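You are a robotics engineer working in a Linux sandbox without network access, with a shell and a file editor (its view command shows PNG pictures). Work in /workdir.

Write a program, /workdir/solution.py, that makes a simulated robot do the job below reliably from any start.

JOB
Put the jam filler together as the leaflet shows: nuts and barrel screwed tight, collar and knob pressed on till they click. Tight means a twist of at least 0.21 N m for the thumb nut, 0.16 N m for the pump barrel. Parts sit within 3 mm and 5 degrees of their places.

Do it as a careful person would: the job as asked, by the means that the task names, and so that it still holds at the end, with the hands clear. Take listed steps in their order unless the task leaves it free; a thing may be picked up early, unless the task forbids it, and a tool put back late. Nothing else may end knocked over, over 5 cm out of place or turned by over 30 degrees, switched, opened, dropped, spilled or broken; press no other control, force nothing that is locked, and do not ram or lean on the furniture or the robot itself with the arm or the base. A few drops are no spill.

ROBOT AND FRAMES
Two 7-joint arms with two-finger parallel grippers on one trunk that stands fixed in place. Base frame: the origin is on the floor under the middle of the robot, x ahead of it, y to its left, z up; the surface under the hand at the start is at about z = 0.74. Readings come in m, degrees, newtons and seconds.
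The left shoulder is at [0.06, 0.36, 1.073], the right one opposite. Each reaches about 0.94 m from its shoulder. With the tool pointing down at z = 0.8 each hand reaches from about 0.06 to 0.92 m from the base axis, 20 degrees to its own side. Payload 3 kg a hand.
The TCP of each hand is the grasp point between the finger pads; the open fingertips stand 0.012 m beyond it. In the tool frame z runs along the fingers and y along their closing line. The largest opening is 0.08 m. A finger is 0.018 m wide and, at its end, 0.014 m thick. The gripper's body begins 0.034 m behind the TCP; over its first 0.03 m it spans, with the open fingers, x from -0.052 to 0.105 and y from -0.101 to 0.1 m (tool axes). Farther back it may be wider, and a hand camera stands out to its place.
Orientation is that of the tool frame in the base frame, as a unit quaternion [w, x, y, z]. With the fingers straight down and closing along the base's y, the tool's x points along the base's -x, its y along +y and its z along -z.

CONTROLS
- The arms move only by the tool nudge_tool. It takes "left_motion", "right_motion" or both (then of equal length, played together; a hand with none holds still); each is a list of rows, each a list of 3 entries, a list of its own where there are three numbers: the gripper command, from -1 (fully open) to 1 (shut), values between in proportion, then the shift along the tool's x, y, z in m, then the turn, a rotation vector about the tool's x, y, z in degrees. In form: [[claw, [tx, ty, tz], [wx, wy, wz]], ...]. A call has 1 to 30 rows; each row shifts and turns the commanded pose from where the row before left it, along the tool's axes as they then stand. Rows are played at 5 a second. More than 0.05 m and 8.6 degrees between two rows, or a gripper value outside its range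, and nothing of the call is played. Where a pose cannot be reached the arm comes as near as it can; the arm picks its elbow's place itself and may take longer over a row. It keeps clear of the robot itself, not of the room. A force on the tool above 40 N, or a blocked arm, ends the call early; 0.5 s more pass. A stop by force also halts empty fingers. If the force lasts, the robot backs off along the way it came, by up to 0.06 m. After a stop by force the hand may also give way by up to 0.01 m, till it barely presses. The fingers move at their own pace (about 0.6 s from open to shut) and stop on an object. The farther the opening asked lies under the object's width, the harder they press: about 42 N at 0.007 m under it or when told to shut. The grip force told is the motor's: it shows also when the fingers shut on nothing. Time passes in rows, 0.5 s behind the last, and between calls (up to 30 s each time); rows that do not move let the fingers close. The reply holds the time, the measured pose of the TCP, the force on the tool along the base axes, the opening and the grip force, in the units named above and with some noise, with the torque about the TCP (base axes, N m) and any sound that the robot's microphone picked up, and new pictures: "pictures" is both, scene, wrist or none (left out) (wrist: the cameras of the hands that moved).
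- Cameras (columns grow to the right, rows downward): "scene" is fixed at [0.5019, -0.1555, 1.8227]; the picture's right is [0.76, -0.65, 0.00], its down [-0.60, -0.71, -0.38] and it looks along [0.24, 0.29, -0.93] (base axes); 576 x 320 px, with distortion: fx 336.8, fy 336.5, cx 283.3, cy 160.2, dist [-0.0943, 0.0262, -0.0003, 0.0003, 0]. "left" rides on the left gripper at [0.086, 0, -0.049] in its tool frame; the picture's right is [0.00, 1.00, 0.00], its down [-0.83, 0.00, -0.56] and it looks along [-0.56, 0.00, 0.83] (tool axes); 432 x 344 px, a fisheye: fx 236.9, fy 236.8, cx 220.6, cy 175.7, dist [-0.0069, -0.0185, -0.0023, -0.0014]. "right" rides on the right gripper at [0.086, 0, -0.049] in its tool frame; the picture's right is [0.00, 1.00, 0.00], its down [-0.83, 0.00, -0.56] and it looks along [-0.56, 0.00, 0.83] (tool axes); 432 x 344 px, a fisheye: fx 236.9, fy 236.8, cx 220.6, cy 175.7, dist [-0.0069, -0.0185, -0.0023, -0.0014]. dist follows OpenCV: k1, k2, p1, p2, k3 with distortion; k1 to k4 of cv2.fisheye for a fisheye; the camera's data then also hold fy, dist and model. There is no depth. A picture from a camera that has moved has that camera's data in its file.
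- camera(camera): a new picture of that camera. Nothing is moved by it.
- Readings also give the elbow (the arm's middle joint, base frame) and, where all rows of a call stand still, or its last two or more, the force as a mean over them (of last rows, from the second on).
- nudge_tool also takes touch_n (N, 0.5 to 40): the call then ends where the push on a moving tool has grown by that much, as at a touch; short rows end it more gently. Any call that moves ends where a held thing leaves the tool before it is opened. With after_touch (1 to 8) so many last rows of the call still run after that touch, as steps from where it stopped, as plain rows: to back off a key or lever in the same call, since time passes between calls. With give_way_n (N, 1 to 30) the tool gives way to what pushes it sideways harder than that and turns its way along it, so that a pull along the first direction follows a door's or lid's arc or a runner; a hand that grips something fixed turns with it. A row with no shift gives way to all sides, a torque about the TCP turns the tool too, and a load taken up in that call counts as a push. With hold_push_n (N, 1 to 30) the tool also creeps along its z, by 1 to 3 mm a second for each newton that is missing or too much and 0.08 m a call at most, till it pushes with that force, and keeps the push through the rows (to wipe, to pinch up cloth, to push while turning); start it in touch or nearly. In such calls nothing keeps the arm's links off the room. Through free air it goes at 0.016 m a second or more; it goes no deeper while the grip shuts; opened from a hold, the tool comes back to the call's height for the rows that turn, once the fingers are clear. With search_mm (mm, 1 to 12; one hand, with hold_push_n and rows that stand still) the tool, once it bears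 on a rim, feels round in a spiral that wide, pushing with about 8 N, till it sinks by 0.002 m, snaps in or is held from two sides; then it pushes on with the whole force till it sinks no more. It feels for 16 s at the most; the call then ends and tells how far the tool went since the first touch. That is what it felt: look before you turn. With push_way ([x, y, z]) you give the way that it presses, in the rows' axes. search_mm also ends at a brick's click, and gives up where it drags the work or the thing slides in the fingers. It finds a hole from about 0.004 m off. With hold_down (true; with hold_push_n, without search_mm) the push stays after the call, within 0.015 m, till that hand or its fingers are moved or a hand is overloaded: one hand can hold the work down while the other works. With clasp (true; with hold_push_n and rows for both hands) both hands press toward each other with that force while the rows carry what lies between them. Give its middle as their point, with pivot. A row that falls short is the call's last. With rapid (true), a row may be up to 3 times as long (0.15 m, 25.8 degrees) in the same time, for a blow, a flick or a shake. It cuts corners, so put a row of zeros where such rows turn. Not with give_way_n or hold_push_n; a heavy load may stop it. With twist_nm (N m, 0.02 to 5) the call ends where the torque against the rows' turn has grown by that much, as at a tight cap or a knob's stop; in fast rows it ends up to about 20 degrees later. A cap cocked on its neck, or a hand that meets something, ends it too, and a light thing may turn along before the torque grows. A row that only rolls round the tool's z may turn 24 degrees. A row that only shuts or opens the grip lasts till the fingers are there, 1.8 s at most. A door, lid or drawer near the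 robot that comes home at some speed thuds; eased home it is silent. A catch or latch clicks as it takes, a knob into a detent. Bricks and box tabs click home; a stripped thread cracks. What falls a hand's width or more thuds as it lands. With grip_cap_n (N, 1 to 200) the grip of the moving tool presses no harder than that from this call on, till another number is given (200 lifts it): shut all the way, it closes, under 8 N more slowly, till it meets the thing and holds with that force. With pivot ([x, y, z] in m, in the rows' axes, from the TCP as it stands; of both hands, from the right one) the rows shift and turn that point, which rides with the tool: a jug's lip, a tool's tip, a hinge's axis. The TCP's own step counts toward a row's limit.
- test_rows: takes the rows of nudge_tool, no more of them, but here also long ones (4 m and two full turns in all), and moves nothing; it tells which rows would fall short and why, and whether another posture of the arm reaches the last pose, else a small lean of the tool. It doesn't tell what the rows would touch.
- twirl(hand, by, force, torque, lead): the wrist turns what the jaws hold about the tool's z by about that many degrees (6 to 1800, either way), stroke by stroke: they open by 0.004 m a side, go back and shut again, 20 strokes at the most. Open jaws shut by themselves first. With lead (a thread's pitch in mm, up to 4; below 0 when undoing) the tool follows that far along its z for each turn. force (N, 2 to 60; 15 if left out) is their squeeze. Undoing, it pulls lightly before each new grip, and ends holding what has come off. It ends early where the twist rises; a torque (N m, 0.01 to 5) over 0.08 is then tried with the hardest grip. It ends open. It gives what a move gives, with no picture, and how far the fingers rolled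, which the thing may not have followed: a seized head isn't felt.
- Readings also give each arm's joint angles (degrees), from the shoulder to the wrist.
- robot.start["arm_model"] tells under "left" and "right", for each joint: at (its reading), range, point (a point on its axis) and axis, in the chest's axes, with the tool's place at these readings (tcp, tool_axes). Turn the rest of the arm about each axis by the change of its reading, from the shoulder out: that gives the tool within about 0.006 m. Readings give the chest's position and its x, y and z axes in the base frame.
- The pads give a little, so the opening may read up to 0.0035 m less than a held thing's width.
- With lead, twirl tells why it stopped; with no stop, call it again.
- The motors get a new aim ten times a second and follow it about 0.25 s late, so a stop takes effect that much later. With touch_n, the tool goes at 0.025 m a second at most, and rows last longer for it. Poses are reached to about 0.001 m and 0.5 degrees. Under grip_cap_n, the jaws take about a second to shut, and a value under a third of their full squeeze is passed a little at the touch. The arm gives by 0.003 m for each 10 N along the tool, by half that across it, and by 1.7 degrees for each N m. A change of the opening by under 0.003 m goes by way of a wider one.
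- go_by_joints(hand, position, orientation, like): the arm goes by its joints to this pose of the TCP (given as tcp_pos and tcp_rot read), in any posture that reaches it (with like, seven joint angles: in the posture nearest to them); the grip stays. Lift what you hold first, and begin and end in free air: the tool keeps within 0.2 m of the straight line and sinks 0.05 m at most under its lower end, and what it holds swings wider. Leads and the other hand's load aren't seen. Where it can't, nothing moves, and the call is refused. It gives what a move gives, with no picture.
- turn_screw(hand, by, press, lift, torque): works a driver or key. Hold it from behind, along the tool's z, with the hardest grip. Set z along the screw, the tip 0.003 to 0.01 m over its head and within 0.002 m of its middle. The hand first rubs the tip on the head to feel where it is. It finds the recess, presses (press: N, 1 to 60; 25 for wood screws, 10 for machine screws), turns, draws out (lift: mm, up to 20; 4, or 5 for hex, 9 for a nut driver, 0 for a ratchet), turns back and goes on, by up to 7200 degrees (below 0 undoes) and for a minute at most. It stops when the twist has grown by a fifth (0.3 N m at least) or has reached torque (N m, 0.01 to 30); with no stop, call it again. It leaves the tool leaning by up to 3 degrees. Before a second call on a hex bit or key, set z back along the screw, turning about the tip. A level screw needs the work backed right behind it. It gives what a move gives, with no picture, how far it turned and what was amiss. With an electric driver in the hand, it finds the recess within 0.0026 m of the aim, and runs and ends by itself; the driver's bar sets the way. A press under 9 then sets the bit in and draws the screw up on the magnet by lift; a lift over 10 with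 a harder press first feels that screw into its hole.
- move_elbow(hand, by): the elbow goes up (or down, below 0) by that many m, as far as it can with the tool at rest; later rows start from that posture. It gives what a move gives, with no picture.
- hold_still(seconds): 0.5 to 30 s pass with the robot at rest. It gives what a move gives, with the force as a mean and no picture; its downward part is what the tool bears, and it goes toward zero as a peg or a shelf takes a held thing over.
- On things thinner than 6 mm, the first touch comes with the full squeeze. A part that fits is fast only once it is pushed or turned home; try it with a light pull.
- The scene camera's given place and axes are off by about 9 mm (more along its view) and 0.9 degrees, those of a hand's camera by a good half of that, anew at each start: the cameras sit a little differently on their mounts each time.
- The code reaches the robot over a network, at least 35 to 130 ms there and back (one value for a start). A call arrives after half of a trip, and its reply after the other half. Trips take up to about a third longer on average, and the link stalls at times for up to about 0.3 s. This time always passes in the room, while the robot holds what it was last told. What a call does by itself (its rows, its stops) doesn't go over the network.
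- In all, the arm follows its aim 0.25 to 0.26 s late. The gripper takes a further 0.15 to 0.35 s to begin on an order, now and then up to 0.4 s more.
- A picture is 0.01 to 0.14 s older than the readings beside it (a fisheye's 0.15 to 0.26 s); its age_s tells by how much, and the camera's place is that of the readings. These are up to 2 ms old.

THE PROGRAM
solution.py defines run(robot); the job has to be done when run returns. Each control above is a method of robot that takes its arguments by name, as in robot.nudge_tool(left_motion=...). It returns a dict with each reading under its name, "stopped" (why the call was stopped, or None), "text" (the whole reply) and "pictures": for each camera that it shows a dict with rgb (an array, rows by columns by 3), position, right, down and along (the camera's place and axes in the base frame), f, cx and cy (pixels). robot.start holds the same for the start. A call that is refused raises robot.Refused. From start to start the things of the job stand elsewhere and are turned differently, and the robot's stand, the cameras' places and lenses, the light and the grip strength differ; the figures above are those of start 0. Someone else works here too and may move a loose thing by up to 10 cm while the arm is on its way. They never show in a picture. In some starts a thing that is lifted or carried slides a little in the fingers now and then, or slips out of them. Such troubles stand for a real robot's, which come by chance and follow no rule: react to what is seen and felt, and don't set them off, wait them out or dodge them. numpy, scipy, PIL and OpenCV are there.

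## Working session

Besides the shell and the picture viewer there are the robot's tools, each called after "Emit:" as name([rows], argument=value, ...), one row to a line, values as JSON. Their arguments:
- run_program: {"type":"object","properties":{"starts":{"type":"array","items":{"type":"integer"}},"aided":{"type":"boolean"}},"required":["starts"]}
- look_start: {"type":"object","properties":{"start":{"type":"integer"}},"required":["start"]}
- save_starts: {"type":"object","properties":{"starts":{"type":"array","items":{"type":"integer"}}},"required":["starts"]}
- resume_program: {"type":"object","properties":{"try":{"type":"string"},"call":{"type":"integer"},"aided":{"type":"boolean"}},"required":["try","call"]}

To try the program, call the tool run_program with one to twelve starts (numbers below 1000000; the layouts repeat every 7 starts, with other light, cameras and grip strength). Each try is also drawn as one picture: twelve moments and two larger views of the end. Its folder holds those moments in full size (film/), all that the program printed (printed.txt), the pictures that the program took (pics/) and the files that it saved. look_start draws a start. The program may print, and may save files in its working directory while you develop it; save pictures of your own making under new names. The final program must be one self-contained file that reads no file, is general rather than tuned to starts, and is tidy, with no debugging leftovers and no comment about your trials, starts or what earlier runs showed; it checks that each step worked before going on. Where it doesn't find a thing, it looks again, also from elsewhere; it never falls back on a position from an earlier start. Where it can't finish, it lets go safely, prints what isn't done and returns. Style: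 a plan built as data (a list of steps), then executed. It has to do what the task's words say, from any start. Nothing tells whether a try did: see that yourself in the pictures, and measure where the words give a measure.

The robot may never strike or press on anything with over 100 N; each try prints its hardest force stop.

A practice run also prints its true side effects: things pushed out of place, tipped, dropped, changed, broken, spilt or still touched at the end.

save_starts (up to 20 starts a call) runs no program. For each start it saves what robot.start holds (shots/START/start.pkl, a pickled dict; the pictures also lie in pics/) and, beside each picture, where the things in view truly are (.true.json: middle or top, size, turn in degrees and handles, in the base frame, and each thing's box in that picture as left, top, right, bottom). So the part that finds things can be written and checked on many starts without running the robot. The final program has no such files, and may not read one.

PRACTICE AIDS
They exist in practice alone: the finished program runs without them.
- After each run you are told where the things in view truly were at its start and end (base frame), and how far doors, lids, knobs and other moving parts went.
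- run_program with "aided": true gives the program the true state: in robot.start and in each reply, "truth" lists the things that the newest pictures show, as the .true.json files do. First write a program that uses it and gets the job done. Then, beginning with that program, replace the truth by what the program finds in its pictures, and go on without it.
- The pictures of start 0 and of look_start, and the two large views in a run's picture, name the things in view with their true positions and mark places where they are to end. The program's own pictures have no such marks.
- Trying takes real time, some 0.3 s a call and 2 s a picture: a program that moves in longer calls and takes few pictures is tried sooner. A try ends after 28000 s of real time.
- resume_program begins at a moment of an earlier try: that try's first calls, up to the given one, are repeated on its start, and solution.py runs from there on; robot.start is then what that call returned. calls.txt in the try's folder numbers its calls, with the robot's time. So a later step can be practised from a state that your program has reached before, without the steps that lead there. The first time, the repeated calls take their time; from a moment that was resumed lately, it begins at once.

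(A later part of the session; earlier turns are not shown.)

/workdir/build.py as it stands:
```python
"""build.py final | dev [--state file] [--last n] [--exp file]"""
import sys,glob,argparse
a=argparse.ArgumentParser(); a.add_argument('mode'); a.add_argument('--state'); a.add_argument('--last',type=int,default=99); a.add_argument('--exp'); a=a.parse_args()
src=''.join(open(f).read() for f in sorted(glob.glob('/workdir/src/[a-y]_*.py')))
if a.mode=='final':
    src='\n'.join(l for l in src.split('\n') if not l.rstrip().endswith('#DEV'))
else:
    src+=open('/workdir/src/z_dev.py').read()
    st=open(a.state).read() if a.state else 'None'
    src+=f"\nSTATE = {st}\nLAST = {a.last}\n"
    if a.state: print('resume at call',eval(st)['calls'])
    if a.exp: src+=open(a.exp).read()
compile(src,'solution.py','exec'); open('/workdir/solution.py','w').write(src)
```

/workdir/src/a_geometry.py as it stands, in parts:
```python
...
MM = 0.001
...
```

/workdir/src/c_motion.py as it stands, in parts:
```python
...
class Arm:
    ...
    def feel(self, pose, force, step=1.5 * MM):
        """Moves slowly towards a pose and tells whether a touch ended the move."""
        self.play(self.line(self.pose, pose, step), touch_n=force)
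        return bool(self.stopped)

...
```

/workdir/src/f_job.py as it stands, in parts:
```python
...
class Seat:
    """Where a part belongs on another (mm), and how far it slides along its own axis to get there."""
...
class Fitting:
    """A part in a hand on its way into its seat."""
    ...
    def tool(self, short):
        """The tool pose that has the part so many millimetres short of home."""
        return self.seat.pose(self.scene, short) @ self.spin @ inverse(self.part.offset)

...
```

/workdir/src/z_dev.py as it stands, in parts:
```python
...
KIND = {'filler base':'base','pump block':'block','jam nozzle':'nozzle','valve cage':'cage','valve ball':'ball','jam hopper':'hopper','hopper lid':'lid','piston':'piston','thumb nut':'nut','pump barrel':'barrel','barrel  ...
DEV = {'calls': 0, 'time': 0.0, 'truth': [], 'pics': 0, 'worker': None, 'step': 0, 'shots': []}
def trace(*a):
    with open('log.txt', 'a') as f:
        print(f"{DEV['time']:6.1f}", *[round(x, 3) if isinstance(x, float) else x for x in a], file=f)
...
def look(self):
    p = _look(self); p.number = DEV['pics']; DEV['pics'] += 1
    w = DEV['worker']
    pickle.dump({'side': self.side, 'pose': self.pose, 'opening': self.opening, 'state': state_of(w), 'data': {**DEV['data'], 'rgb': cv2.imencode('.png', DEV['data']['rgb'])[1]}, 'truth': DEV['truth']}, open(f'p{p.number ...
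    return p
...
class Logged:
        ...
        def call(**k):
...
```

Emit:
run_program(starts=[5,1], aided=true)

```text
start 5: the program ran to its end; ended at 349 s after 206 calls; force stops 0; side effects: filler nut0 is still touched; picture: runs/014_start5/film.png
truly, at the start (base frame, m): filler base middle [0.832, 0.165, 0.784], turned -93.0 degrees; pump block middle [0.916, 0.458, 0.756], turned -89.0 degrees; jam nozzle middle [0.824, -0.04, 0.762], turned -112.0 degrees; jam nozzle middle [0.798, -0.104, 0.762], turned -112.0 degrees; valve cage middle [0.647, 0.508, 0.758], turned -123.0 degrees; valve ball middle [0.757, -0.185, 0.759], turned -112.0 degrees; jam hopper middle [0.847, -0.216, 0.796], turned -112.0 degrees; hopper lid middle [0.663, 0.402, 0.757], turned -98.0 degrees; piston middle [0.921, -0.074, 0.802], turned -112.0 degrees; thumb nut middle [0.691, 0.272, 0.747], turned -70.0 degrees; thumb nut middle [0.804, 0.485, 0.747], turned -97.0 degrees; pump barrel middle [0.897, -0.134, 0.783], turned -112.0 degrees; barrel collar middle [0.648, 0.027, 0.748], turned -77.0 degrees; pump knob middle [0.625, -0.101, 0.755], turned -114.0 degrees; draining board middle [0.836, -0.136, 0.752], turned -112.0 degrees
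truly, at the end (base frame, m): filler base middle [0.688, 0.169, 0.784], turned -67.0 degrees; pump block middle [0.702, 0.175, 0.796], turned -67.0 degrees; jam nozzle middle [0.824, -0.04, 0.762], turned -112.0 degrees; jam nozzle middle [0.798, -0.104, 0.762], turned -112.0 degrees; valve cage middle [0.647, 0.508, 0.758], turned -123.0 degrees; valve ball middle [0.757, -0.185, 0.759], turned -112.0 degrees; jam hopper middle [0.847, -0.216, 0.796], turned -112.0 degrees; hopper lid middle [0.663, 0.402, 0.757], turned -98.0 degrees; piston middle [0.921, -0.074, 0.802], turned -112.0 degrees; thumb nut middle [0.679, 0.254, 0.84], turned 47.0 degrees; thumb nut middle [0.725, 0.554, 0.747], turned -111.0 degrees; pump barrel middle [0.897, -0.134, 0.783], turned -112.0 degrees; barrel collar middle [0.686, -0.039, 0.748], turned -79.0 degrees; pump knob middle [0.625, -0.101, 0.755], turned -114.0 degrees; jam filler leaflet middle [1.111, 0.318, 0.873], turned -88.0 degrees; draining board middle [0.836, -0.136, 0.752], turned -112.0 degrees
stop
step 5 time 349.0 pics 43 real 403

start 1: the program ran to its end; ended at 190 s after 107 calls; force stops 0; side effects: none; picture: runs/014_start1/film.png
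truly, at the start (base frame, m): filler base middle [0.757, 0.166, 0.784], turned -62.0 degrees; pump block middle [0.87, 0.479, 0.756], turned -108.0 degrees; jam nozzle middle [0.747, -0.043, 0.762], turned -87.0 degrees; jam nozzle middle [0.75, -0.113, 0.762], turned -87.0 degrees; valve cage middle [0.775, 0.49, 0.758], turned -79.0 degrees; valve ball middle [0.747, -0.203, 0.759], turned -87.0 degrees; jam hopper middle [0.842, -0.194, 0.796], turned -87.0 degrees; hopper lid middle [0.672, 0.452, 0.757], turned -77.0 degrees; piston middle [0.85, -0.033, 0.802], turned -87.0 degrees; thumb nut middle [0.7, 0.338, 0.747], turned -94.0 degrees; thumb nut middle [0.877, 0.343, 0.747], turned -88.0 degrees; pump barrel middle [0.853, -0.098, 0.783], turned -87.0 degrees; barrel collar middle [0.586, 0.006, 0.748], turned -89.0 degrees; pump knob middle [0.64, -0.087, 0.755], turned -95.0 degrees
truly, at the end (base frame, m): filler base middle [0.677, 0.174, 0.784], turned -73.0 degrees; pump block middle [0.828, 0.471, 0.756], turned -109.0 degrees; jam nozzle middle [0.747, -0.043, 0.762], turned -87.0 degrees; jam nozzle middle [0.75, -0.113, 0.762], turned -87.0 degrees; valve cage middle [0.775, 0.49, 0.758], turned -79.0 degrees; valve ball middle [0.747, -0.203, 0.759], turned -87.0 degrees; jam hopper middle [0.842, -0.194, 0.796], turned -87.0 degrees; hopper lid middle [0.672, 0.452, 0.757], turned -77.0 degrees; piston middle [0.85, -0.033, 0.802], turned -87.0 degrees; thumb nut middle [0.7, 0.338, 0.747], turned -94.0 degrees; thumb nut middle [0.877, 0.343, 0.747], turned -88.0 degrees; pump barrel middle [0.853, -0.098, 0.783], turned -87.0 degrees; barrel collar middle [0.586, 0.006, 0.748], turned -89.0 degrees; pump knob middle [0.64, -0.087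, 0.755], turned -95.0 degrees; jam filler leaflet middle [1.127, 0.285, 0.873], turned -92.0 degrees
block onto the studs: no hand can take the block to its place
block onto the studs: no hand can take the block to its place
block onto the studs: no hand can take the block to its place
block onto the studs: no hand can take the block to its place
step 4 time 189.9 pics 22 real 211
```

```bash
cd /workdir; ./lg 14 5  | grep -v "confirm base\|choose" | head -40; echo; ./lg 14 1  | grep -v "confirm base\|choose"| head -40
```

```text
 0.0 ===== 0 find the parts
 35.1 calibrated left 0.955 [ -3.2065 1.525 -11.9453] [-0.6579 0.0932 -0.3626]
 35.1 front 0.554
 35.1 ===== 1 draw the base within reach
 66.1 tow (-82, 25, 66) [-0.1818 0.0098 0. ] [0.7227 0.1816] -42.736
 66.1 aside left nut [0.6905 0.2724 0.74 ] [0.773 0.3724 0.74 ]
 77.5 confirm left nut q 1.00 pic 8 [690.1 272.8 740. ] yaw 22.0 d [-0.4 0.4 0. ] err [-0.9 0.8 0.3] tyaw -70.0 ttilt 0
 82.4 confirm left nut q 0.98 pic 9 [689.7 272.8 740. ] yaw 23.1 d [-0.4 -0. 0. ] err [-1.3 0.8 0.4] tyaw -70.0 ttilt 0
 88.9 held left nut q 1.00 pic 10 [771.5 372.1 752.5] yaw 29.7 lean [ 0.1 -1.1] d [0.3 0.3 0.1] err [-0.6 0.1 -0.2] tyaw -63.0 ttilt 0
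 91.7 #41 l 10 {'touch_n': 2} [774.6 373.5 755. ] y0.2 t0.1 F -1.0 0.5 -0.2 M 0.03 0.01 0.0 w 27.0 38.8 TOUCH10
 121.4 tow (82, 25, 66) [-0.0611 -0.0336 0. ] [0.6777 0.1648] -64.524
 121.4 aside collar [0.6479 0.0279 0.74 ] [ 0.6874 -0.0376 0.74 ]
 128.7 confirm collar q 0.95 pic 14 [647. 27.9 740. ] yaw 16.5 d [-0.9 0.1 0. ] err [-1. 0.9 -0. ] tyaw -77.0 ttilt 0
 133.5 confirm collar q 0.92 pic 15 [647.3 27.9 740. ] yaw 15.7 d [ 0.3 -0. 0. ] err [-0.7 0.9 -0. ] tyaw -77.0 ttilt 0
 140.0 held collar q 0.93 pic 16 [688. -37.8 753.2] yaw 14.7 lean [0.1 0.6] d [ 0.4 -0. -0.2] err [ 0.1 0.2 -0.8] tyaw -80.0 ttilt 0
 142.8 #72 l 10 {'touch_n': 2} [686.7 -39.3 755.7] y-29.8 t0.5 F 0.8 0.5 -0.4 M 0.0 -0.04 -0.02 w 35.5 39.1 TOUCH10
 164.1 tow (-82, 25, 66) [0.0205 0.0104 0. ] [0.688 0.1703] -67.297
 181.2 ===== 2 calibrate the right camera
 208.2 calibrated right 0.955 [ 1.5169 0.4309 -5.3016] [-0.0469 0.2541 -0.3468]
 208.2 ===== 3 draw the block within reach
 211.6 aside left nut [0.7752 0.3738 0.74 ] [0.783 0.2824 0.74 ]
 226.2 confirm left nut q 0.96 pic 28 [774.7 373.6 740. ] yaw 0.6 d [-0.5 -0.2 0. ] err [-1.3 0.6 0.3] tyaw -63.0 ttilt 0
 231.1 confirm left nut q 0.91 pic 29 [775.1 373.3 740. ] yaw 1.6 d [ 0.4 -0.2 0. ] err [-0.9 0.3 0.3] tyaw -63.0 ttilt 0
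 236.8 held left nut q 1.00 pic 30 [783.8 282. 752.1] yaw -14.8 lean [-0.6 -1.3] d [ 1. -0.1 0.3] err [-0.3 0.1 0.5] tyaw -80.0 ttilt 0
 239.5 #133 l 9 {'touch_n': 2} [783.6 282.6 754.9] y-14.8 t0.2 F -0.2 -0.3 -0.3 M 0.0 -0.01 0.01 w 26.9 39.1 TOUCH9
 242.5 aside right nut [0.8039 0.4849 0.74 ] [0.723 0.5524 0.74 ]
 248.8 confirm right nut q 0.96 pic 31 [803.2 485.1 740. ] yaw 12.2 d [-0.7 0.2 0. ] err [-0.8 0.1 0.3] tyaw -97.0 ttilt 0
 253.6 confirm right nut q 0.95 pic 32 [803. 485. 740.] yaw 13.0 d [-0.2 -0.1 0. ] err [-1. -0. 0.3] tyaw -97.0 ttilt 0
 261.0 held right nut q 1.00 pic 33 [722.7 550.3 751.4] yaw 0.2 lean [ 0.2 -1.6] d [0.4 0. 0.2] err [-0.5 0.3 -0.2] tyaw -110.0 ttilt 0
 264.0 #150 l 9 {'touch_n': 2} [724.4 553.7 754.2] y-0.3 t0.1 F 0.2 -1.0 0.4 M 0.01 0.02 -0.05 w 26.8 38.5 TOUCH9
 270.6 confirm block q 0.91 pic 34 [924.4 459. 740. ] yaw -89.1 d [-1.3 0.4 0. ] err [-0.6 0.8 -0.1] tyaw -89.0 ttilt 0
 274.8 confirm block q 0.85 pic 35 [925.2 458.7 740. ] yaw -89.0 d [ 0.9 -0.2 0. ] err [ 0.2 0.6 -0.1] tyaw -89.0 ttilt 0
 288.1 ===== 4 block onto the studs
 297.6 confirm block q 0.94 pic 37 [837.6 448. 740. ] yaw -89.5 d [ 0.2 -0.1 0. ] err [-0.4 -0.1 -0.1] tyaw -89.0 ttilt 0
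 302.8 confirm block q 0.83 pic 38 [837.9 448.4 740. ] yaw -89.6 d [0.3 0.4 0. ] err [-0.1 0.3 -0.1] tyaw -89.0 ttilt 0
 310.0 held block q 0.91 pic 39 [709.7 180.4 842.3] yaw -67.3 lean [-0.5 0.2] d [ 0.1 0. -0.4] err [-0.5 0.1 0.2] tyaw -67.0 ttilt 1
 321.1 #185 l 8 {'touch_n': 6} [710.1 178.8 802.5] y-66.8 t0.1 F 1.1 -0.6 -3.1 M 0.03 -0.02 -0.01 w 47.7 39.0 TOUCH8
 321.1 error [-0.254 -0.1016 0.8408]
 323.9 ===== 5 left thumb nut
 330.6 confirm left nut q 0.99 pic 40 [784.7 283.1 740. ] yaw 0.5 d [0.2 0.5 0. ] err [-0.3 0.1 0.3] tyaw -80.0 ttilt 0

 0.0 ===== 0 find the parts
 35.8 calibrated left 0.947 [ 9.4965 -0.6046 -4.9212] [-0.3158 -0.1136 0.1942]
 35.8 front 0.548
 35.8 ===== 1 draw the base within reach
 63.7 tow (82, 25, 66) [-0.0882 -0.0049 0. ] [0.6957 0.1802] -83.685
 87.7 tow (-82, 25, 66) [-0.0312 -0.0057 0. ] [0.6756 0.1699] -71.618
 109.7 ===== 2 calibrate the right camera
 137.0 calibrated right 0.949 [-3.5434 -3.6658 4.4736] [-0.3661 0.4033 -0.506 ]
 137.0 ===== 3 draw the block within reach
 152.9 confirm block q 0.83 pic 19 [878.5 476.7 740. ] yaw -108.5 d [-0.5 -0.1 0. ] err [-0. 0.5 -0.1] tyaw -108.0 ttilt 0
 158.0 confirm block q 0.88 pic 20 [879.7 476. 740. ] yaw -108.9 d [ 1.1 -0.7 0. ] err [ 1.1 -0.1 -0.1] tyaw -108.0 ttilt 0
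 169.3 ===== 4 block onto the studs
 176.0 SETBACK no hand can take the block to its place
 180.7 SETBACK no hand can take the block to its place
 185.3 SETBACK no hand can take the block to its place
 189.9 SETBACK no hand can take the block to its place
```

```bash
cd /workdir && V=1 ./lg 14 5 '=====.4' | tail -32 | cut -c1-150; cat >> src/z_dev.py <<'E'
def tell(a, *names):
    a.look()
    for t in DEV['truth']:
        if KIND.get(t['name']) in names: trace('   TRUE', t['name'], t['centre'], t['yaw'], t['tilt'], t['foot_top_z'])
def roll(a, by, step=12, **k):
    n = int(abs(by) / step + 0.99)
    a.call('nudge_tool', **{a.side + '_motion': [[a.claw, [0, 0, 0], [0, 0, by / n]]] * n}, **k)
E
cat > exp/e2.py <<'E'
def experiment(w):
    f=Fitting(w,Seat("left nut", "block", (-82, 0, 31.8), 18),w.arms); a=f.arm
    a.feel(f.tool(5),3,1*MM); trace('err',f.error); tell(a,'nut')
    roll(a,90,hold_push_n=4); trace('err',f.error); tell(a,'nut')
    roll(a,90,hold_push_n=4); trace('err',f.error); tell(a,'nut')
    a.call('twirl',hand='left',by=360,force=15,torque=0.25,lead=1.5); tell(a,'nut')
    a.call('twirl',hand='left',by=720,force=15,torque=0.25,lead=1.5); tell(a,'nut')
E
python3 build.py dev --state runs/014_start5/state_5_presented.txt --exp exp/e2.py; tail -3 runs/014_start5/calls.txt
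```

```text
 302.8 confirm block q 0.83 pic 38 [837.9 448.4 740. ] yaw -89.6 d [0.3 0.4 0. ] err [-0.1 0.3 -0.1] tyaw -89.0 ttilt 0
 303.9 #177 l 1 [837.4 448.1 762.2] y-89.2 t0.3 F -0.2 0.3 0.3 M -0.01 -0.02 0.01 w 69.9 0.0
 305.5 #178 l 1 [837.3 448.1 762.1] y-89.2 t0.3 F -0.9 0.2 0.8 M 0.16 -0.08 0.09 w 47.7 38.8
 308.9 #179 l 13 [709.6 180.1 865.1] y-67.2 t0.4 F 0.4 0.7 -4.0 M 0.03 0.01 0.01 w 47.7 38.9
 310.0 held block q 0.91 pic 39 [709.7 180.4 842.3] yaw -67.3 lean [-0.5 0.2] d [ 0.1 0. -0.4] err [-0.5 0.1 0.2] tyaw -67.0 ttilt 1
 310.0 confirm base q 0.99 pic 39 [687.3 169. 740. ] yaw -67.2 d [-0.1 0. 0. ] err [-0.7 0. 1.8] tyaw -67.0 ttilt 0
 311.2 #182 l 2 [710.1 178.7 854.4] y-66.7 t0.1 F 0.0 -0.8 -4.0 M 0.02 -0.02 -0.04 w 47.7 39.0
 312.3 MARK 4 presented call 183
 318.9 #184 l 30 {'touch_n': 6} [710. 178.6 810.1] y-66.9 t0.6 F 0.2 -0.2 -3.8 M 0.02 -0.03 0.0 w 47.7 39.2
 321.1 #185 l 8 {'touch_n': 6} [710.1 178.8 802.5] y-66.8 t0.1 F 1.1 -0.6 -3.1 M 0.03 -0.02 -0.01 w 47.7 39.0 TOUCH8
 321.1 error [-0.254 -0.1016 0.8408]
 322.6 #186 l 1 [710. 179.5 802.7] y-67.2 t0.6 F 0.2 0.5 -0.2 M 0.01 0.07 0.03 w 59.9 0.1
 323.9 #187 l 4 [709.2 178.3 842.4] y-67.2 t0.6 F -0.9 0.4 -0.7 M 0.02 0.01 0.0 w 59.9 0.0
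 323.9 ===== 5 left thumb nut
 324.9 MARK 5 call 188
 324.9 choose left nut left 46.354 (-120.00000000000001, array([ 0., -0., 0.]))
 329.6 #189 l 11 [784.8 283.2 799.9] y-120.0 t0.1 F 0.7 -0.5 0.0 M 0.01 0.01 0.0 w 45.9 0.1
 330.6 confirm left nut q 0.99 pic 40 [784.7 283.1 740. ] yaw 0.5 d [0.2 0.5 0. ] err [-0.3 0.1 0.3] tyaw -80.0 ttilt 0
 331.5 #192 l 1 [784.9 282.9 800.4] y-119.3 t0.1 F 0.1 0.1 0.7 M 0.01 0.01 -0.01 w 45.9 0.0
 334.4 #193 l 12 {'touch_n': 4} [784.9 282.8 755.1] y-119.5 t0.1 F 0.6 -0.4 0.2 M 0.02 0.02 0.01 w 45.9 0.1
 335.5 confirm left nut q 0.98 pic 41 [784.9 282.6 740. ] yaw 1.1 d [ 0.2 -0.4 0. ] err [-0.1 -0.4 0.3] tyaw -80.0 ttilt 0
 336.4 #196 l 1 [784.9 282.8 754.8] y-119.0 t0.4 F -0.4 0.0 0.4 M 0.01 -0.01 -0.01 w 45.9 0.1
 338.1 #197 l 1 [784.7 282.9 754.9] y-119.0 t0.4 F 0.5 0.1 0.7 M 0.0 0.02 -0.02 w 26.6 39.0
 342.9 #198 l 20 [678.4 253.8 856.8] y-7.5 t0.4 F 0.8 -0.5 0.3 M -0.01 0.01 -0.02 w 27.0 39.5
 344.0 held left nut q 0.95 pic 42 [678.4 254.2 841.5] yaw 112.5 lean [ 0.3 -0.5] d [-0.1 0.3 -0.2] err [-0.7 0.2 -0.1] tyaw 47.0 ttilt 1
 344.0 confirm block q 0.91 pic 42 [710.4 178.7 779.2] yaw -67.2 d [ 0.1 -0. 0. ] err [ 0.1 0.2 -0.9] tyaw -67.0 ttilt 0
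 345.0 #201 l 1 [679.3 253.9 846.7] y-6.9 t0.5 F -0.1 0.2 0.1 M 0.01 0.01 -0.06 w 27.0 39.1
 345.7 #202 l 1 [678.9 253.5 847.7] y-6.9 t0.6 F 0.1 -0.4 0.5 M 0.04 0.02 -0.01 w 27.0 39.5
 346.5 #203 l 1 [679.2 253.5 846.8] y-7.5 t1.0 F 0.3 -0.8 -0.1 M 0.0 -0.01 0.01 w 27.0 39.7
 347.2 #204 l 1 [678.2 254.3 846.5] y-7.5 t0.5 F 0.0 -0.5 -0.8 M -0.02 0.03 -0.02 w 27.0 38.8
 348.0 #205 l 1 [679.9 254.3 847.6] y-7.3 t1.3 F 0.6 0.5 0.6 M -0.01 0.01 -0.03 w 27.0 39.5
 349.0 MARK 5 presented call 206
resume at call 206
204 347.2 s nudge_tool
205 348.0 s nudge_tool
206 349.0 s hold_still
```

Emit:
resume_program(try="014_start5", call=206, aided=true)

```text
start 5: the program ran to its end; ended at 364 s after 15 calls; force stops 0; side effects: none; picture: runs/015_start5/film.png
truly, at the start (base frame, m): filler base middle [0.832, 0.165, 0.784], turned -93.0 degrees; pump block middle [0.916, 0.458, 0.756], turned -89.0 degrees; jam nozzle middle [0.824, -0.04, 0.762], turned -112.0 degrees; jam nozzle middle [0.798, -0.104, 0.762], turned -112.0 degrees; valve cage middle [0.647, 0.508, 0.758], turned -123.0 degrees; valve ball middle [0.757, -0.185, 0.759], turned -112.0 degrees; jam hopper middle [0.847, -0.216, 0.796], turned -112.0 degrees; hopper lid middle [0.663, 0.402, 0.757], turned -98.0 degrees; piston middle [0.921, -0.074, 0.802], turned -112.0 degrees; thumb nut middle [0.691, 0.272, 0.747], turned -70.0 degrees; thumb nut middle [0.804, 0.485, 0.747], turned -97.0 degrees; pump barrel middle [0.897, -0.134, 0.783], turned -112.0 degrees; barrel collar middle [0.648, 0.027, 0.748], turned -77.0 degrees; pump knob middle [0.625, -0.101, 0.755], turned -114.0 degrees; draining board middle [0.836, -0.136, 0.752], turned -112.0 degrees
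truly, at the end (base frame, m): filler base middle [0.687, 0.169, 0.784], turned -67.0 degrees; pump block middle [0.688, 0.124, 0.768], turned -87.0 degrees; jam nozzle middle [0.824, -0.04, 0.762], turned -112.0 degrees; jam nozzle middle [0.798, -0.104, 0.762], turned -112.0 degrees; valve cage middle [0.647, 0.508, 0.758], turned -123.0 degrees; valve ball middle [0.757, -0.185, 0.759], turned -112.0 degrees; jam hopper middle [0.847, -0.216, 0.796], turned -112.0 degrees; hopper lid middle [0.663, 0.402, 0.757], turned -98.0 degrees; piston middle [0.921, -0.074, 0.802], turned -112.0 degrees; thumb nut middle [0.784, 0.284, 0.747], turned -80.0 degrees; thumb nut middle [0.725, 0.554, 0.747], turned -111.0 degrees; pump barrel middle [0.897, -0.134, 0.783], turned -112.0 degrees; barrel collar middle [0.687, -0.039, 0.748], turned -79.0 degrees; pump knob middle [0.625, -0.101, 0.755], turned -114.0 degrees; jam filler leaflet middle [1.111, 0.318, 0.873], turned -88.0 degrees; draining board middle [0.836, -0.136, 0.752], turned -112.0 degrees
stop
step 5 time 364.4 pics 5 real 30
```

```bash
cd /workdir; V=1 W=420 ./lg 15 5 | grep -v "0.747\]"
```

```text
 350.4 #207 l 30 {'touch_n': 3} [679.2 253.4 873.4] y-7.1 t0.9 F 0.5 -0.2 0.9 M 0.01 -0.01 -0.03 w 0.0 30.1 TOUCH26
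 350.4 err [ 0.6249 0.0102 47.3409]
 353.7 #210 l 8 {'hold_push_n': 4} [679.5 253.9 873.2] y-97.4 t0.7 F -0.1 0.8 4.5 M 0.04 -0.04 -0.06 w 0.0 30.3
 353.7 err [ 0.6794 0.7887 47.1353]
 357.0 #213 l 8 {'hold_push_n': 4} [678.6 254. 867.2] y173.0 t0.9 F -0.8 0.8 0.2 M -0.02 0.02 0.0 w 0.0 30.2
 357.0 err [ 0.485 -0.4346 41.1394]
 360.2 #216 l twirl {'by': 360, 'force': 15, 'torque': 0.25, 'lead': 1.5} [678.7 253.9 867.2] y173.3 t0.9 F 1.2 -0.5 1.4 M -0.02 0.01 0.01 w 0.0 30.2 fingers rolled: 0.0 strokes: 0 stopped: the jaws are shut, and hold nothing
 363.3 #219 l twirl {'by': 720, 'force': 15, 'torque': 0.25, 'lead': 1.5} [678.7 253.9 867.2] y173.3 t0.9 F 0.9 -0.7 0.0 M 0.0 0.03 0.02 w 0.0 30.8 fingers rolled: 0.0 strokes: 0 stopped: the jaws are shut, and hold nothing
```

View /workdir/runs/015_start5/film.png

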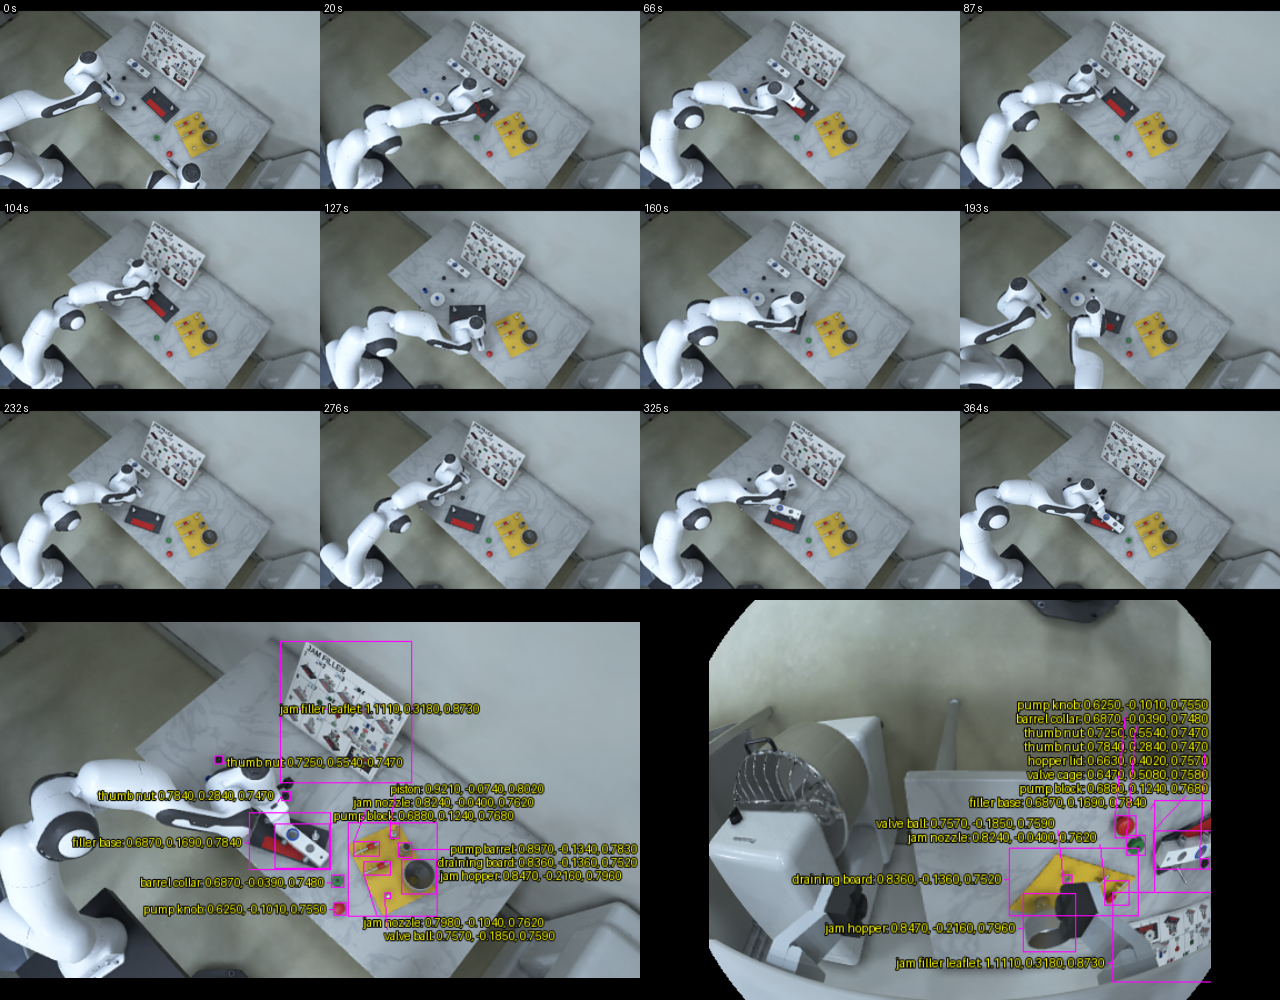

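```bash
cd /workdir && diff <(head -206 runs/014_start5/calls.txt) <(head -206 runs/015_start5/calls.txt) | head -8; tail -3 runs/015_start5/calls.txt; ls runs/015_start5
```

```text
6,138c6,138
< 6 9.7 s nudge_tool
< 7 10.7 s hold_still
< 8 10.8 s camera
< 9 13.1 s nudge_tool
< 10 14.1 s hold_still
< 11 14.2 s camera
< 12 16.5 s nudge_tool
219 363.3 s twirl
220 364.4 s hold_still
221 364.4 s camera
calls.txt
film
film.png
log.txt
p0.pkl
p1.pkl
p2.pkl
p3.pkl
p4.pkl
pics
printed.txt
solution.py
```

```bash
cd /workdir && ls && wc -l src/* && cat src/a_geometry.py
```

```text
build.py
ed.py
exp
geo.py
lg
lib0.py
lib1.py
m1.py
m2.py
m3.py
m4.py
meas.py
o1.py
o2.py
o3.py
off.py
pics
runs
shots
solution.py
src
start0
t1.py
t2.py
t3.py
t4.py
t5.py
tmp
  311 src/a_geometry.py
  283 src/b_vision.py
  131 src/c_motion.py
  140 src/d_search.py
  261 src/e_handling.py
  216 src/f_job.py
   89 src/z_dev.py
 1431 total
"""Puts the jam filler together in the order of its leaflet.

Every thing is modelled as a few convex pieces. The same model serves to find a thing in
the hand cameras' pictures (by its outline) and to keep the hands clear of it. The job
is the list PLAN at the end of this file; run() works through it and checks each step.
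Shapes are written in millimetres, everything else is in metres, degrees and newtons.
"""
from dataclasses import dataclass, replace
from functools import lru_cache
from itertools import product

import cv2
import numpy as np
from scipy.spatial import ConvexHull, cKDTree
from scipy.spatial.transform import Rotation

MM = 0.001
TABLE = 0.74
UP = np.array([0.0, 0.0, 1.0])
FINGERS_DOWN = np.diag([-1.0, 1.0, -1.0])


class Setback(Exception):
    """Something did not go as planned; the step may be tried again."""


# ---------------------------------------------------------------- poses (4 x 4 matrices)

def turn(vector):
    """The rotation matrix of a rotation vector in degrees."""
    return Rotation.from_rotvec(vector, degrees=True).as_matrix()


def turn_of(matrix):
    return Rotation.from_matrix(matrix[:3, :3]).as_rotvec(degrees=True)


def frame(place=(0, 0, 0), axes=np.eye(3)):
    pose = np.eye(4)
    pose[:3, :3], pose[:3, 3] = axes, place
    return pose


def inverse(pose):
    return frame(-pose[:3, :3].T @ pose[:3, 3], pose[:3, :3].T)


def apply(pose, points):
    return np.asarray(points) @ pose[:3, :3].T + pose[:3, 3]


def shifted(pose, by):
    return frame(pose[:3, 3] + by, pose[:3, :3])


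def spun(pose, angle, about=None, axis=UP):
    """The pose turned about an axis through a point (its own origin if none is given)."""
    about = pose[:3, 3] if about is None else about
    rotation = turn(np.asarray(axis) * angle)
    return frame(about + rotation @ (pose[:3, 3] - about), rotation @ pose[:3, :3])


def length(vector):
    return float(np.linalg.norm(vector))


def unit(vector):
    return vector / np.maximum(np.linalg.norm(vector, axis=-1, keepdims=True), 1e-12)


def bearing(vector):
    return float(np.degrees(np.arctan2(vector[1], vector[0])))


def heading(angle):
    return np.array([np.cos(np.radians(angle)), np.sin(np.radians(angle)), 0.0])


def wrap(angle, middle=0.0):
    return middle + (angle - middle + 180) % 360 - 180


def swing(start, end):
    """The shortest rotation vector that takes one direction to another."""
    axis = np.cross(start, end)
    return unit(axis) * np.degrees(np.arctan2(length(axis), np.dot(start, end)))


def tool_axes(yaw, tilt=0.0):
    """Fingers down and camera looking towards yaw, then fingers raised that way by tilt."""
    return turn(UP * yaw) @ turn([0, -tilt, 0]) @ FINGERS_DOWN


# ---------------------------------------------------------------- shapes

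class Piece:
    """A convex solid, or a flat mark on one. Its tone says how its outline shows."""

    def __init__(self, tone, points, solid=True):
        self.tone = tone
        self.points = np.asarray(points, float) * MM
        self.middle = self.points.mean(0)
        self.radius = float(np.linalg.norm(self.points - self.middle, axis=1).max())
        self.hull = ConvexHull(self.points) if solid else None
        self.planes = np.unique(self.hull.equations.round(6), axis=0) if solid else None

    def skin(self, spacing):
        """Points spread over the solid's surface."""
        patches = []
        for a, b, c in self.points[self.hull.simplices]:
            n = int(max(length(b - a), length(c - a), length(c - b)) / spacing) + 1
            i, j = np.nonzero(np.add.outer(np.arange(n + 1), np.arange(n + 1)) <= n)
            patches.append(a + np.outer(i / n, b - a) + np.outer(j / n, c - a))
        return np.vstack(patches)

    def gap(self, points):
        """A lower bound of each point's distance from the solid, negative inside it."""
        return (points @ self.planes[:, :3].T + self.planes[:, 3]).max(1)

    def crossing(self, eye, points):
        """Where the lines from the eye (0) to the points (1) enter and leave the solid."""
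        slope = (points - eye) @ self.planes[:, :3].T
        height = self.planes[:, :3] @ eye + self.planes[:, 3]
        share = -height / np.where(np.abs(slope) < 1e-12, 1e-12, slope)
        return np.where(slope < 0, share, 0).max(1), np.where(slope >= 0, share, 99).min(1)


def rings(profile, at=(0, 0), forward=False):
    """Circles (radius, height) round an upright axis, or round one that points along -y."""
    angle = np.linspace(0, 2 * np.pi, 36, endpoint=False)
    x, y, z = np.hstack([[r * np.cos(angle), r * np.sin(angle), np.full(36, h)] for r, h in profile])
    return np.c_[x + at[0], -z, y + at[1]] if forward else np.c_[x + at[0], y + at[1], z]


def lathe(tone, *profile, **where):
    return Piece(tone, rings(profile, **where))


def disc(tone, radius, height, **where):
    return Piece(tone, rings([(radius, height + 0.05)], **where), solid=False)


def box(tone, xs, ys, zs):
    return Piece(tone, list(product(xs, ys, zs)), solid=len(zs) > 1)


class Shape:
    """Pieces in one frame: the origin is in the middle of the foot, z points up."""

    def __init__(self, *pieces):
        self.pieces = pieces
        self.solids = [piece for piece in pieces if piece.hull is not None]
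        self.corners = np.vstack([piece.points for piece in self.solids])
        self.middle = (self.corners.min(0) + self.corners.max(0)) / 2
        self.radius = float(np.linalg.norm(self.corners - self.middle, axis=1).max())
        self.height = float(self.corners[:, 2].max())
        self._skin = None

    @property
    def skin(self):
        if self._skin is None:
            points = np.vstack([self.corners] + [[piece.middle, *piece.skin(3 * MM)] for piece in self.solids])
            self._skin = points[np.unique(np.round(points / (4 * MM)), axis=0, return_index=True)[1]]
        return self._skin


SIDES = (-1, 1)
SHAPES = {
    "base": Shape(
        box("dark", (-119.5, 119.5), (-64.5, 64.5), (2.6, 11.7)),
        box("red", (-75.3, 75.3), (-60.2, -19.8), (11.9,)),
        *[lathe(None, (12, 12), (12, 39.2), at=(82 * s, 25)) for s in SIDES],
        *[lathe("steel", (4, 39.2), (4, 88), (3, 89), at=(82 * s, 25)) for s in SIDES]),
    "block": Shape(
        box(None, (-95, 95), (-24, 24), (0, 31.7)),
        box("faint", (-95.2, 95.2), (-24.1, 24.1), (31.75,)),
        disc("blue", 20.9, 31.8, at=(-36, 0)),
        disc("unblue", 14.6, 31.8, at=(-36, 0)),
        disc("dim", 14.2, 31.8, at=(36, 0)),
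        *[disc("dim", 4.5, 31.8, at=(82 * s, 0)) for s in SIDES],
        *[lathe("steel", (9.8, 24), (9.8, 42), at=(45 * s, 15.8), forward=True) for s in SIDES]),
    "board": Shape(
        box("yellow", (-125, 125), (-95, 95), (1, 6)),
        lathe(None, (13.7, 6), (13.7, 20), at=(-90, 55)),
        lathe(None, (9, 6), (9, 12), at=(75, -57)),
        *[box(None, (u - 11, u + 11), (v - 3, v + 3), (6, 23))
          for u in (-85, -15) for v in (-70, -12)]),
    "nut": Shape(
        lathe("dark", (13.5, 5), (14, 5.8), (14, 13.8), (13.2, 14.7)),
        lathe("dark", (8, 0), (8, 5)),
        disc("dark", 4.2, 14.7)),
    "nozzle": Shape(
        lathe("steel", (5.8, 0), (5.8, 17.5)),
        lathe("red", (8.4, 17.3), (9.2, 18.3), (9.2, 37), (8.4, 38)),
        lathe("steel", (3.5, 38), (3.5, 82), (2.4, 92))),
    "barrel": Shape(
        lathe("steel", (13.9, 0), (13.9, 26.5)),
        lathe("steel", (17, 26), (17.8, 27.5), (17.8, 43), (17, 44)),
        lathe("steel", (13.9, 44), (13.9, 75)),
        disc("dim", 11.1, 75)),
    "piston": Shape(
        lathe("steel", (9.8, 0), (9.8, 24)),
        lathe("steel", (3.95, 24), (3.95, 111), (3.2, 112))),
    "collar": Shape(
        lathe("green", (18.4, 0), (18.4, 15.9)),
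        disc("dim", 5.2, 15.9)),
    "knob": Shape(
        lathe("red", (8.3, 0), (8.3, 15.4)),
        lathe("red", (16.5, 15.4), (18.5, 17.4), (18.5, 27.3), (15.5, 29.3), (8, 30.8))),
    "cage": Shape(
        lathe("blue", (13.7, 0), (13.7, 36.3)),
        disc("dim", 11, 36.3)),
    "ball": Shape(
        lathe("steel", *[(9 * np.sin(a), 9 - 9 * np.cos(a)) for a in np.linspace(0.15, 3, 13)])),
    "hopper": Shape(
        lathe("steel", (17.7, 0), (17.7, 22)),
        lathe("steel", (17.7, 22), (48, 58.5), (48, 100.2)),
        disc("steel", 44.8, 100.2)),
    "lid": Shape(
        lathe(None, (44, 0), (44, 8)),
        lathe(None, (49.9, 8), (49.9, 10.4)),
        disc("faint", 49.9, 10.4),
        lathe("blue", (7.5, 10.5), (7.5, 22.5)),
        lathe("blue", (11.5, 22.5), (11.5, 32.8), (9, 33.6))),
}

HAND = Shape(
    Piece(None, [(x * w, y * 101, z) for x in SIDES for y in SIDES for w, z in ((21, -34), (32, -100))]),
    box(None, (-52, -20), (-20, 20), (-88, -44)),
    lathe(None, (46, -100), (46, -250)),
    box(None, (72, 105), (-15, 15), (-68, -36)),
    Piece(None, [(x, y * 6, z + dz) for x, z in ((20, -86), (80, -58)) for y in SIDES for dz in (-6, 6)]))
PALM = Shape(HAND.pieces[0])


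@lru_cache(maxsize=None)
def fingers(opening):
    """Both fingers in the tool frame, at an opening in whole millimetres."""
    half, pieces = opening / 2, []
    for side in SIDES:
        pieces.append(box(None, (-9, 9), (side * half, side * (half + 14)), (-11, 12)))
        pieces.append(Piece(None, [(x * w, side * (half + y), z) for x in SIDES for w, y, z in (
            (9, 7, -11), (9, 15, -11), (10.5, 4, -36), (10.5, 27, -36), (10.5, 27, -26))]))
    return Shape(*pieces)


class Thing:
    """A thing and where it is believed to be: in the room, or relative to what carries it."""

    def __init__(self, name, kind):
        self.name, self.kind, self.shape = name, kind, SHAPES[kind]
        self.carrier = None
        self.offset = None
        self.fitted = False
        self.views = []
        self.last_seen = None

    @property
    def known(self):
        return self.offset is not None

    @property
    def pose(self):
        return self.offset if self.carrier is None else self.carrier.pose @ self.offset

    @pose.setter
    def pose(self, pose):
        self.offset = pose if self.carrier is None else inverse(self.carrier.pose) @ pose

    @property
    def place(self):
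        return self.pose[:3, 3]

    @property
    def middle(self):
        return apply(self.pose, self.shape.middle)

    def lose(self):
        self.last_seen = np.r_[self.middle[:2], TABLE]
        self.carrier, self.offset, self.fitted, self.views = None, None, False, []

    def attach(self, carrier):
        pose = self.pose
        self.carrier = carrier
        self.pose = pose

    @property
    def root(self):
        """The loose thing that this one is fixed to, or itself."""
        return self.carrier.root if self.fitted else self


def clearance(shape, pose, cloud, limit=0.02):
    """How near a shape at this pose comes to a cloud of points, up to a limit."""
    corners = apply(pose, shape.corners)
    near = cloud[cloud[:, 2] > corners[:, 2].min() - limit]
    local = apply(inverse(pose), near[within(near, corners, limit)])
    least = limit
    for piece in shape.solids:
        inside = within(local, piece.points, limit)
        if inside.any():
            least = min(least, float(piece.gap(local[inside]).min()))
    return least


def within(points, corners, margin):
    return np.all((points > corners.min(0) - margin) & (points < corners.max(0) + margin), axis=1)


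def lowest(shape, pose):
    return float(apply(pose, shape.corners)[:, 2].min())
```

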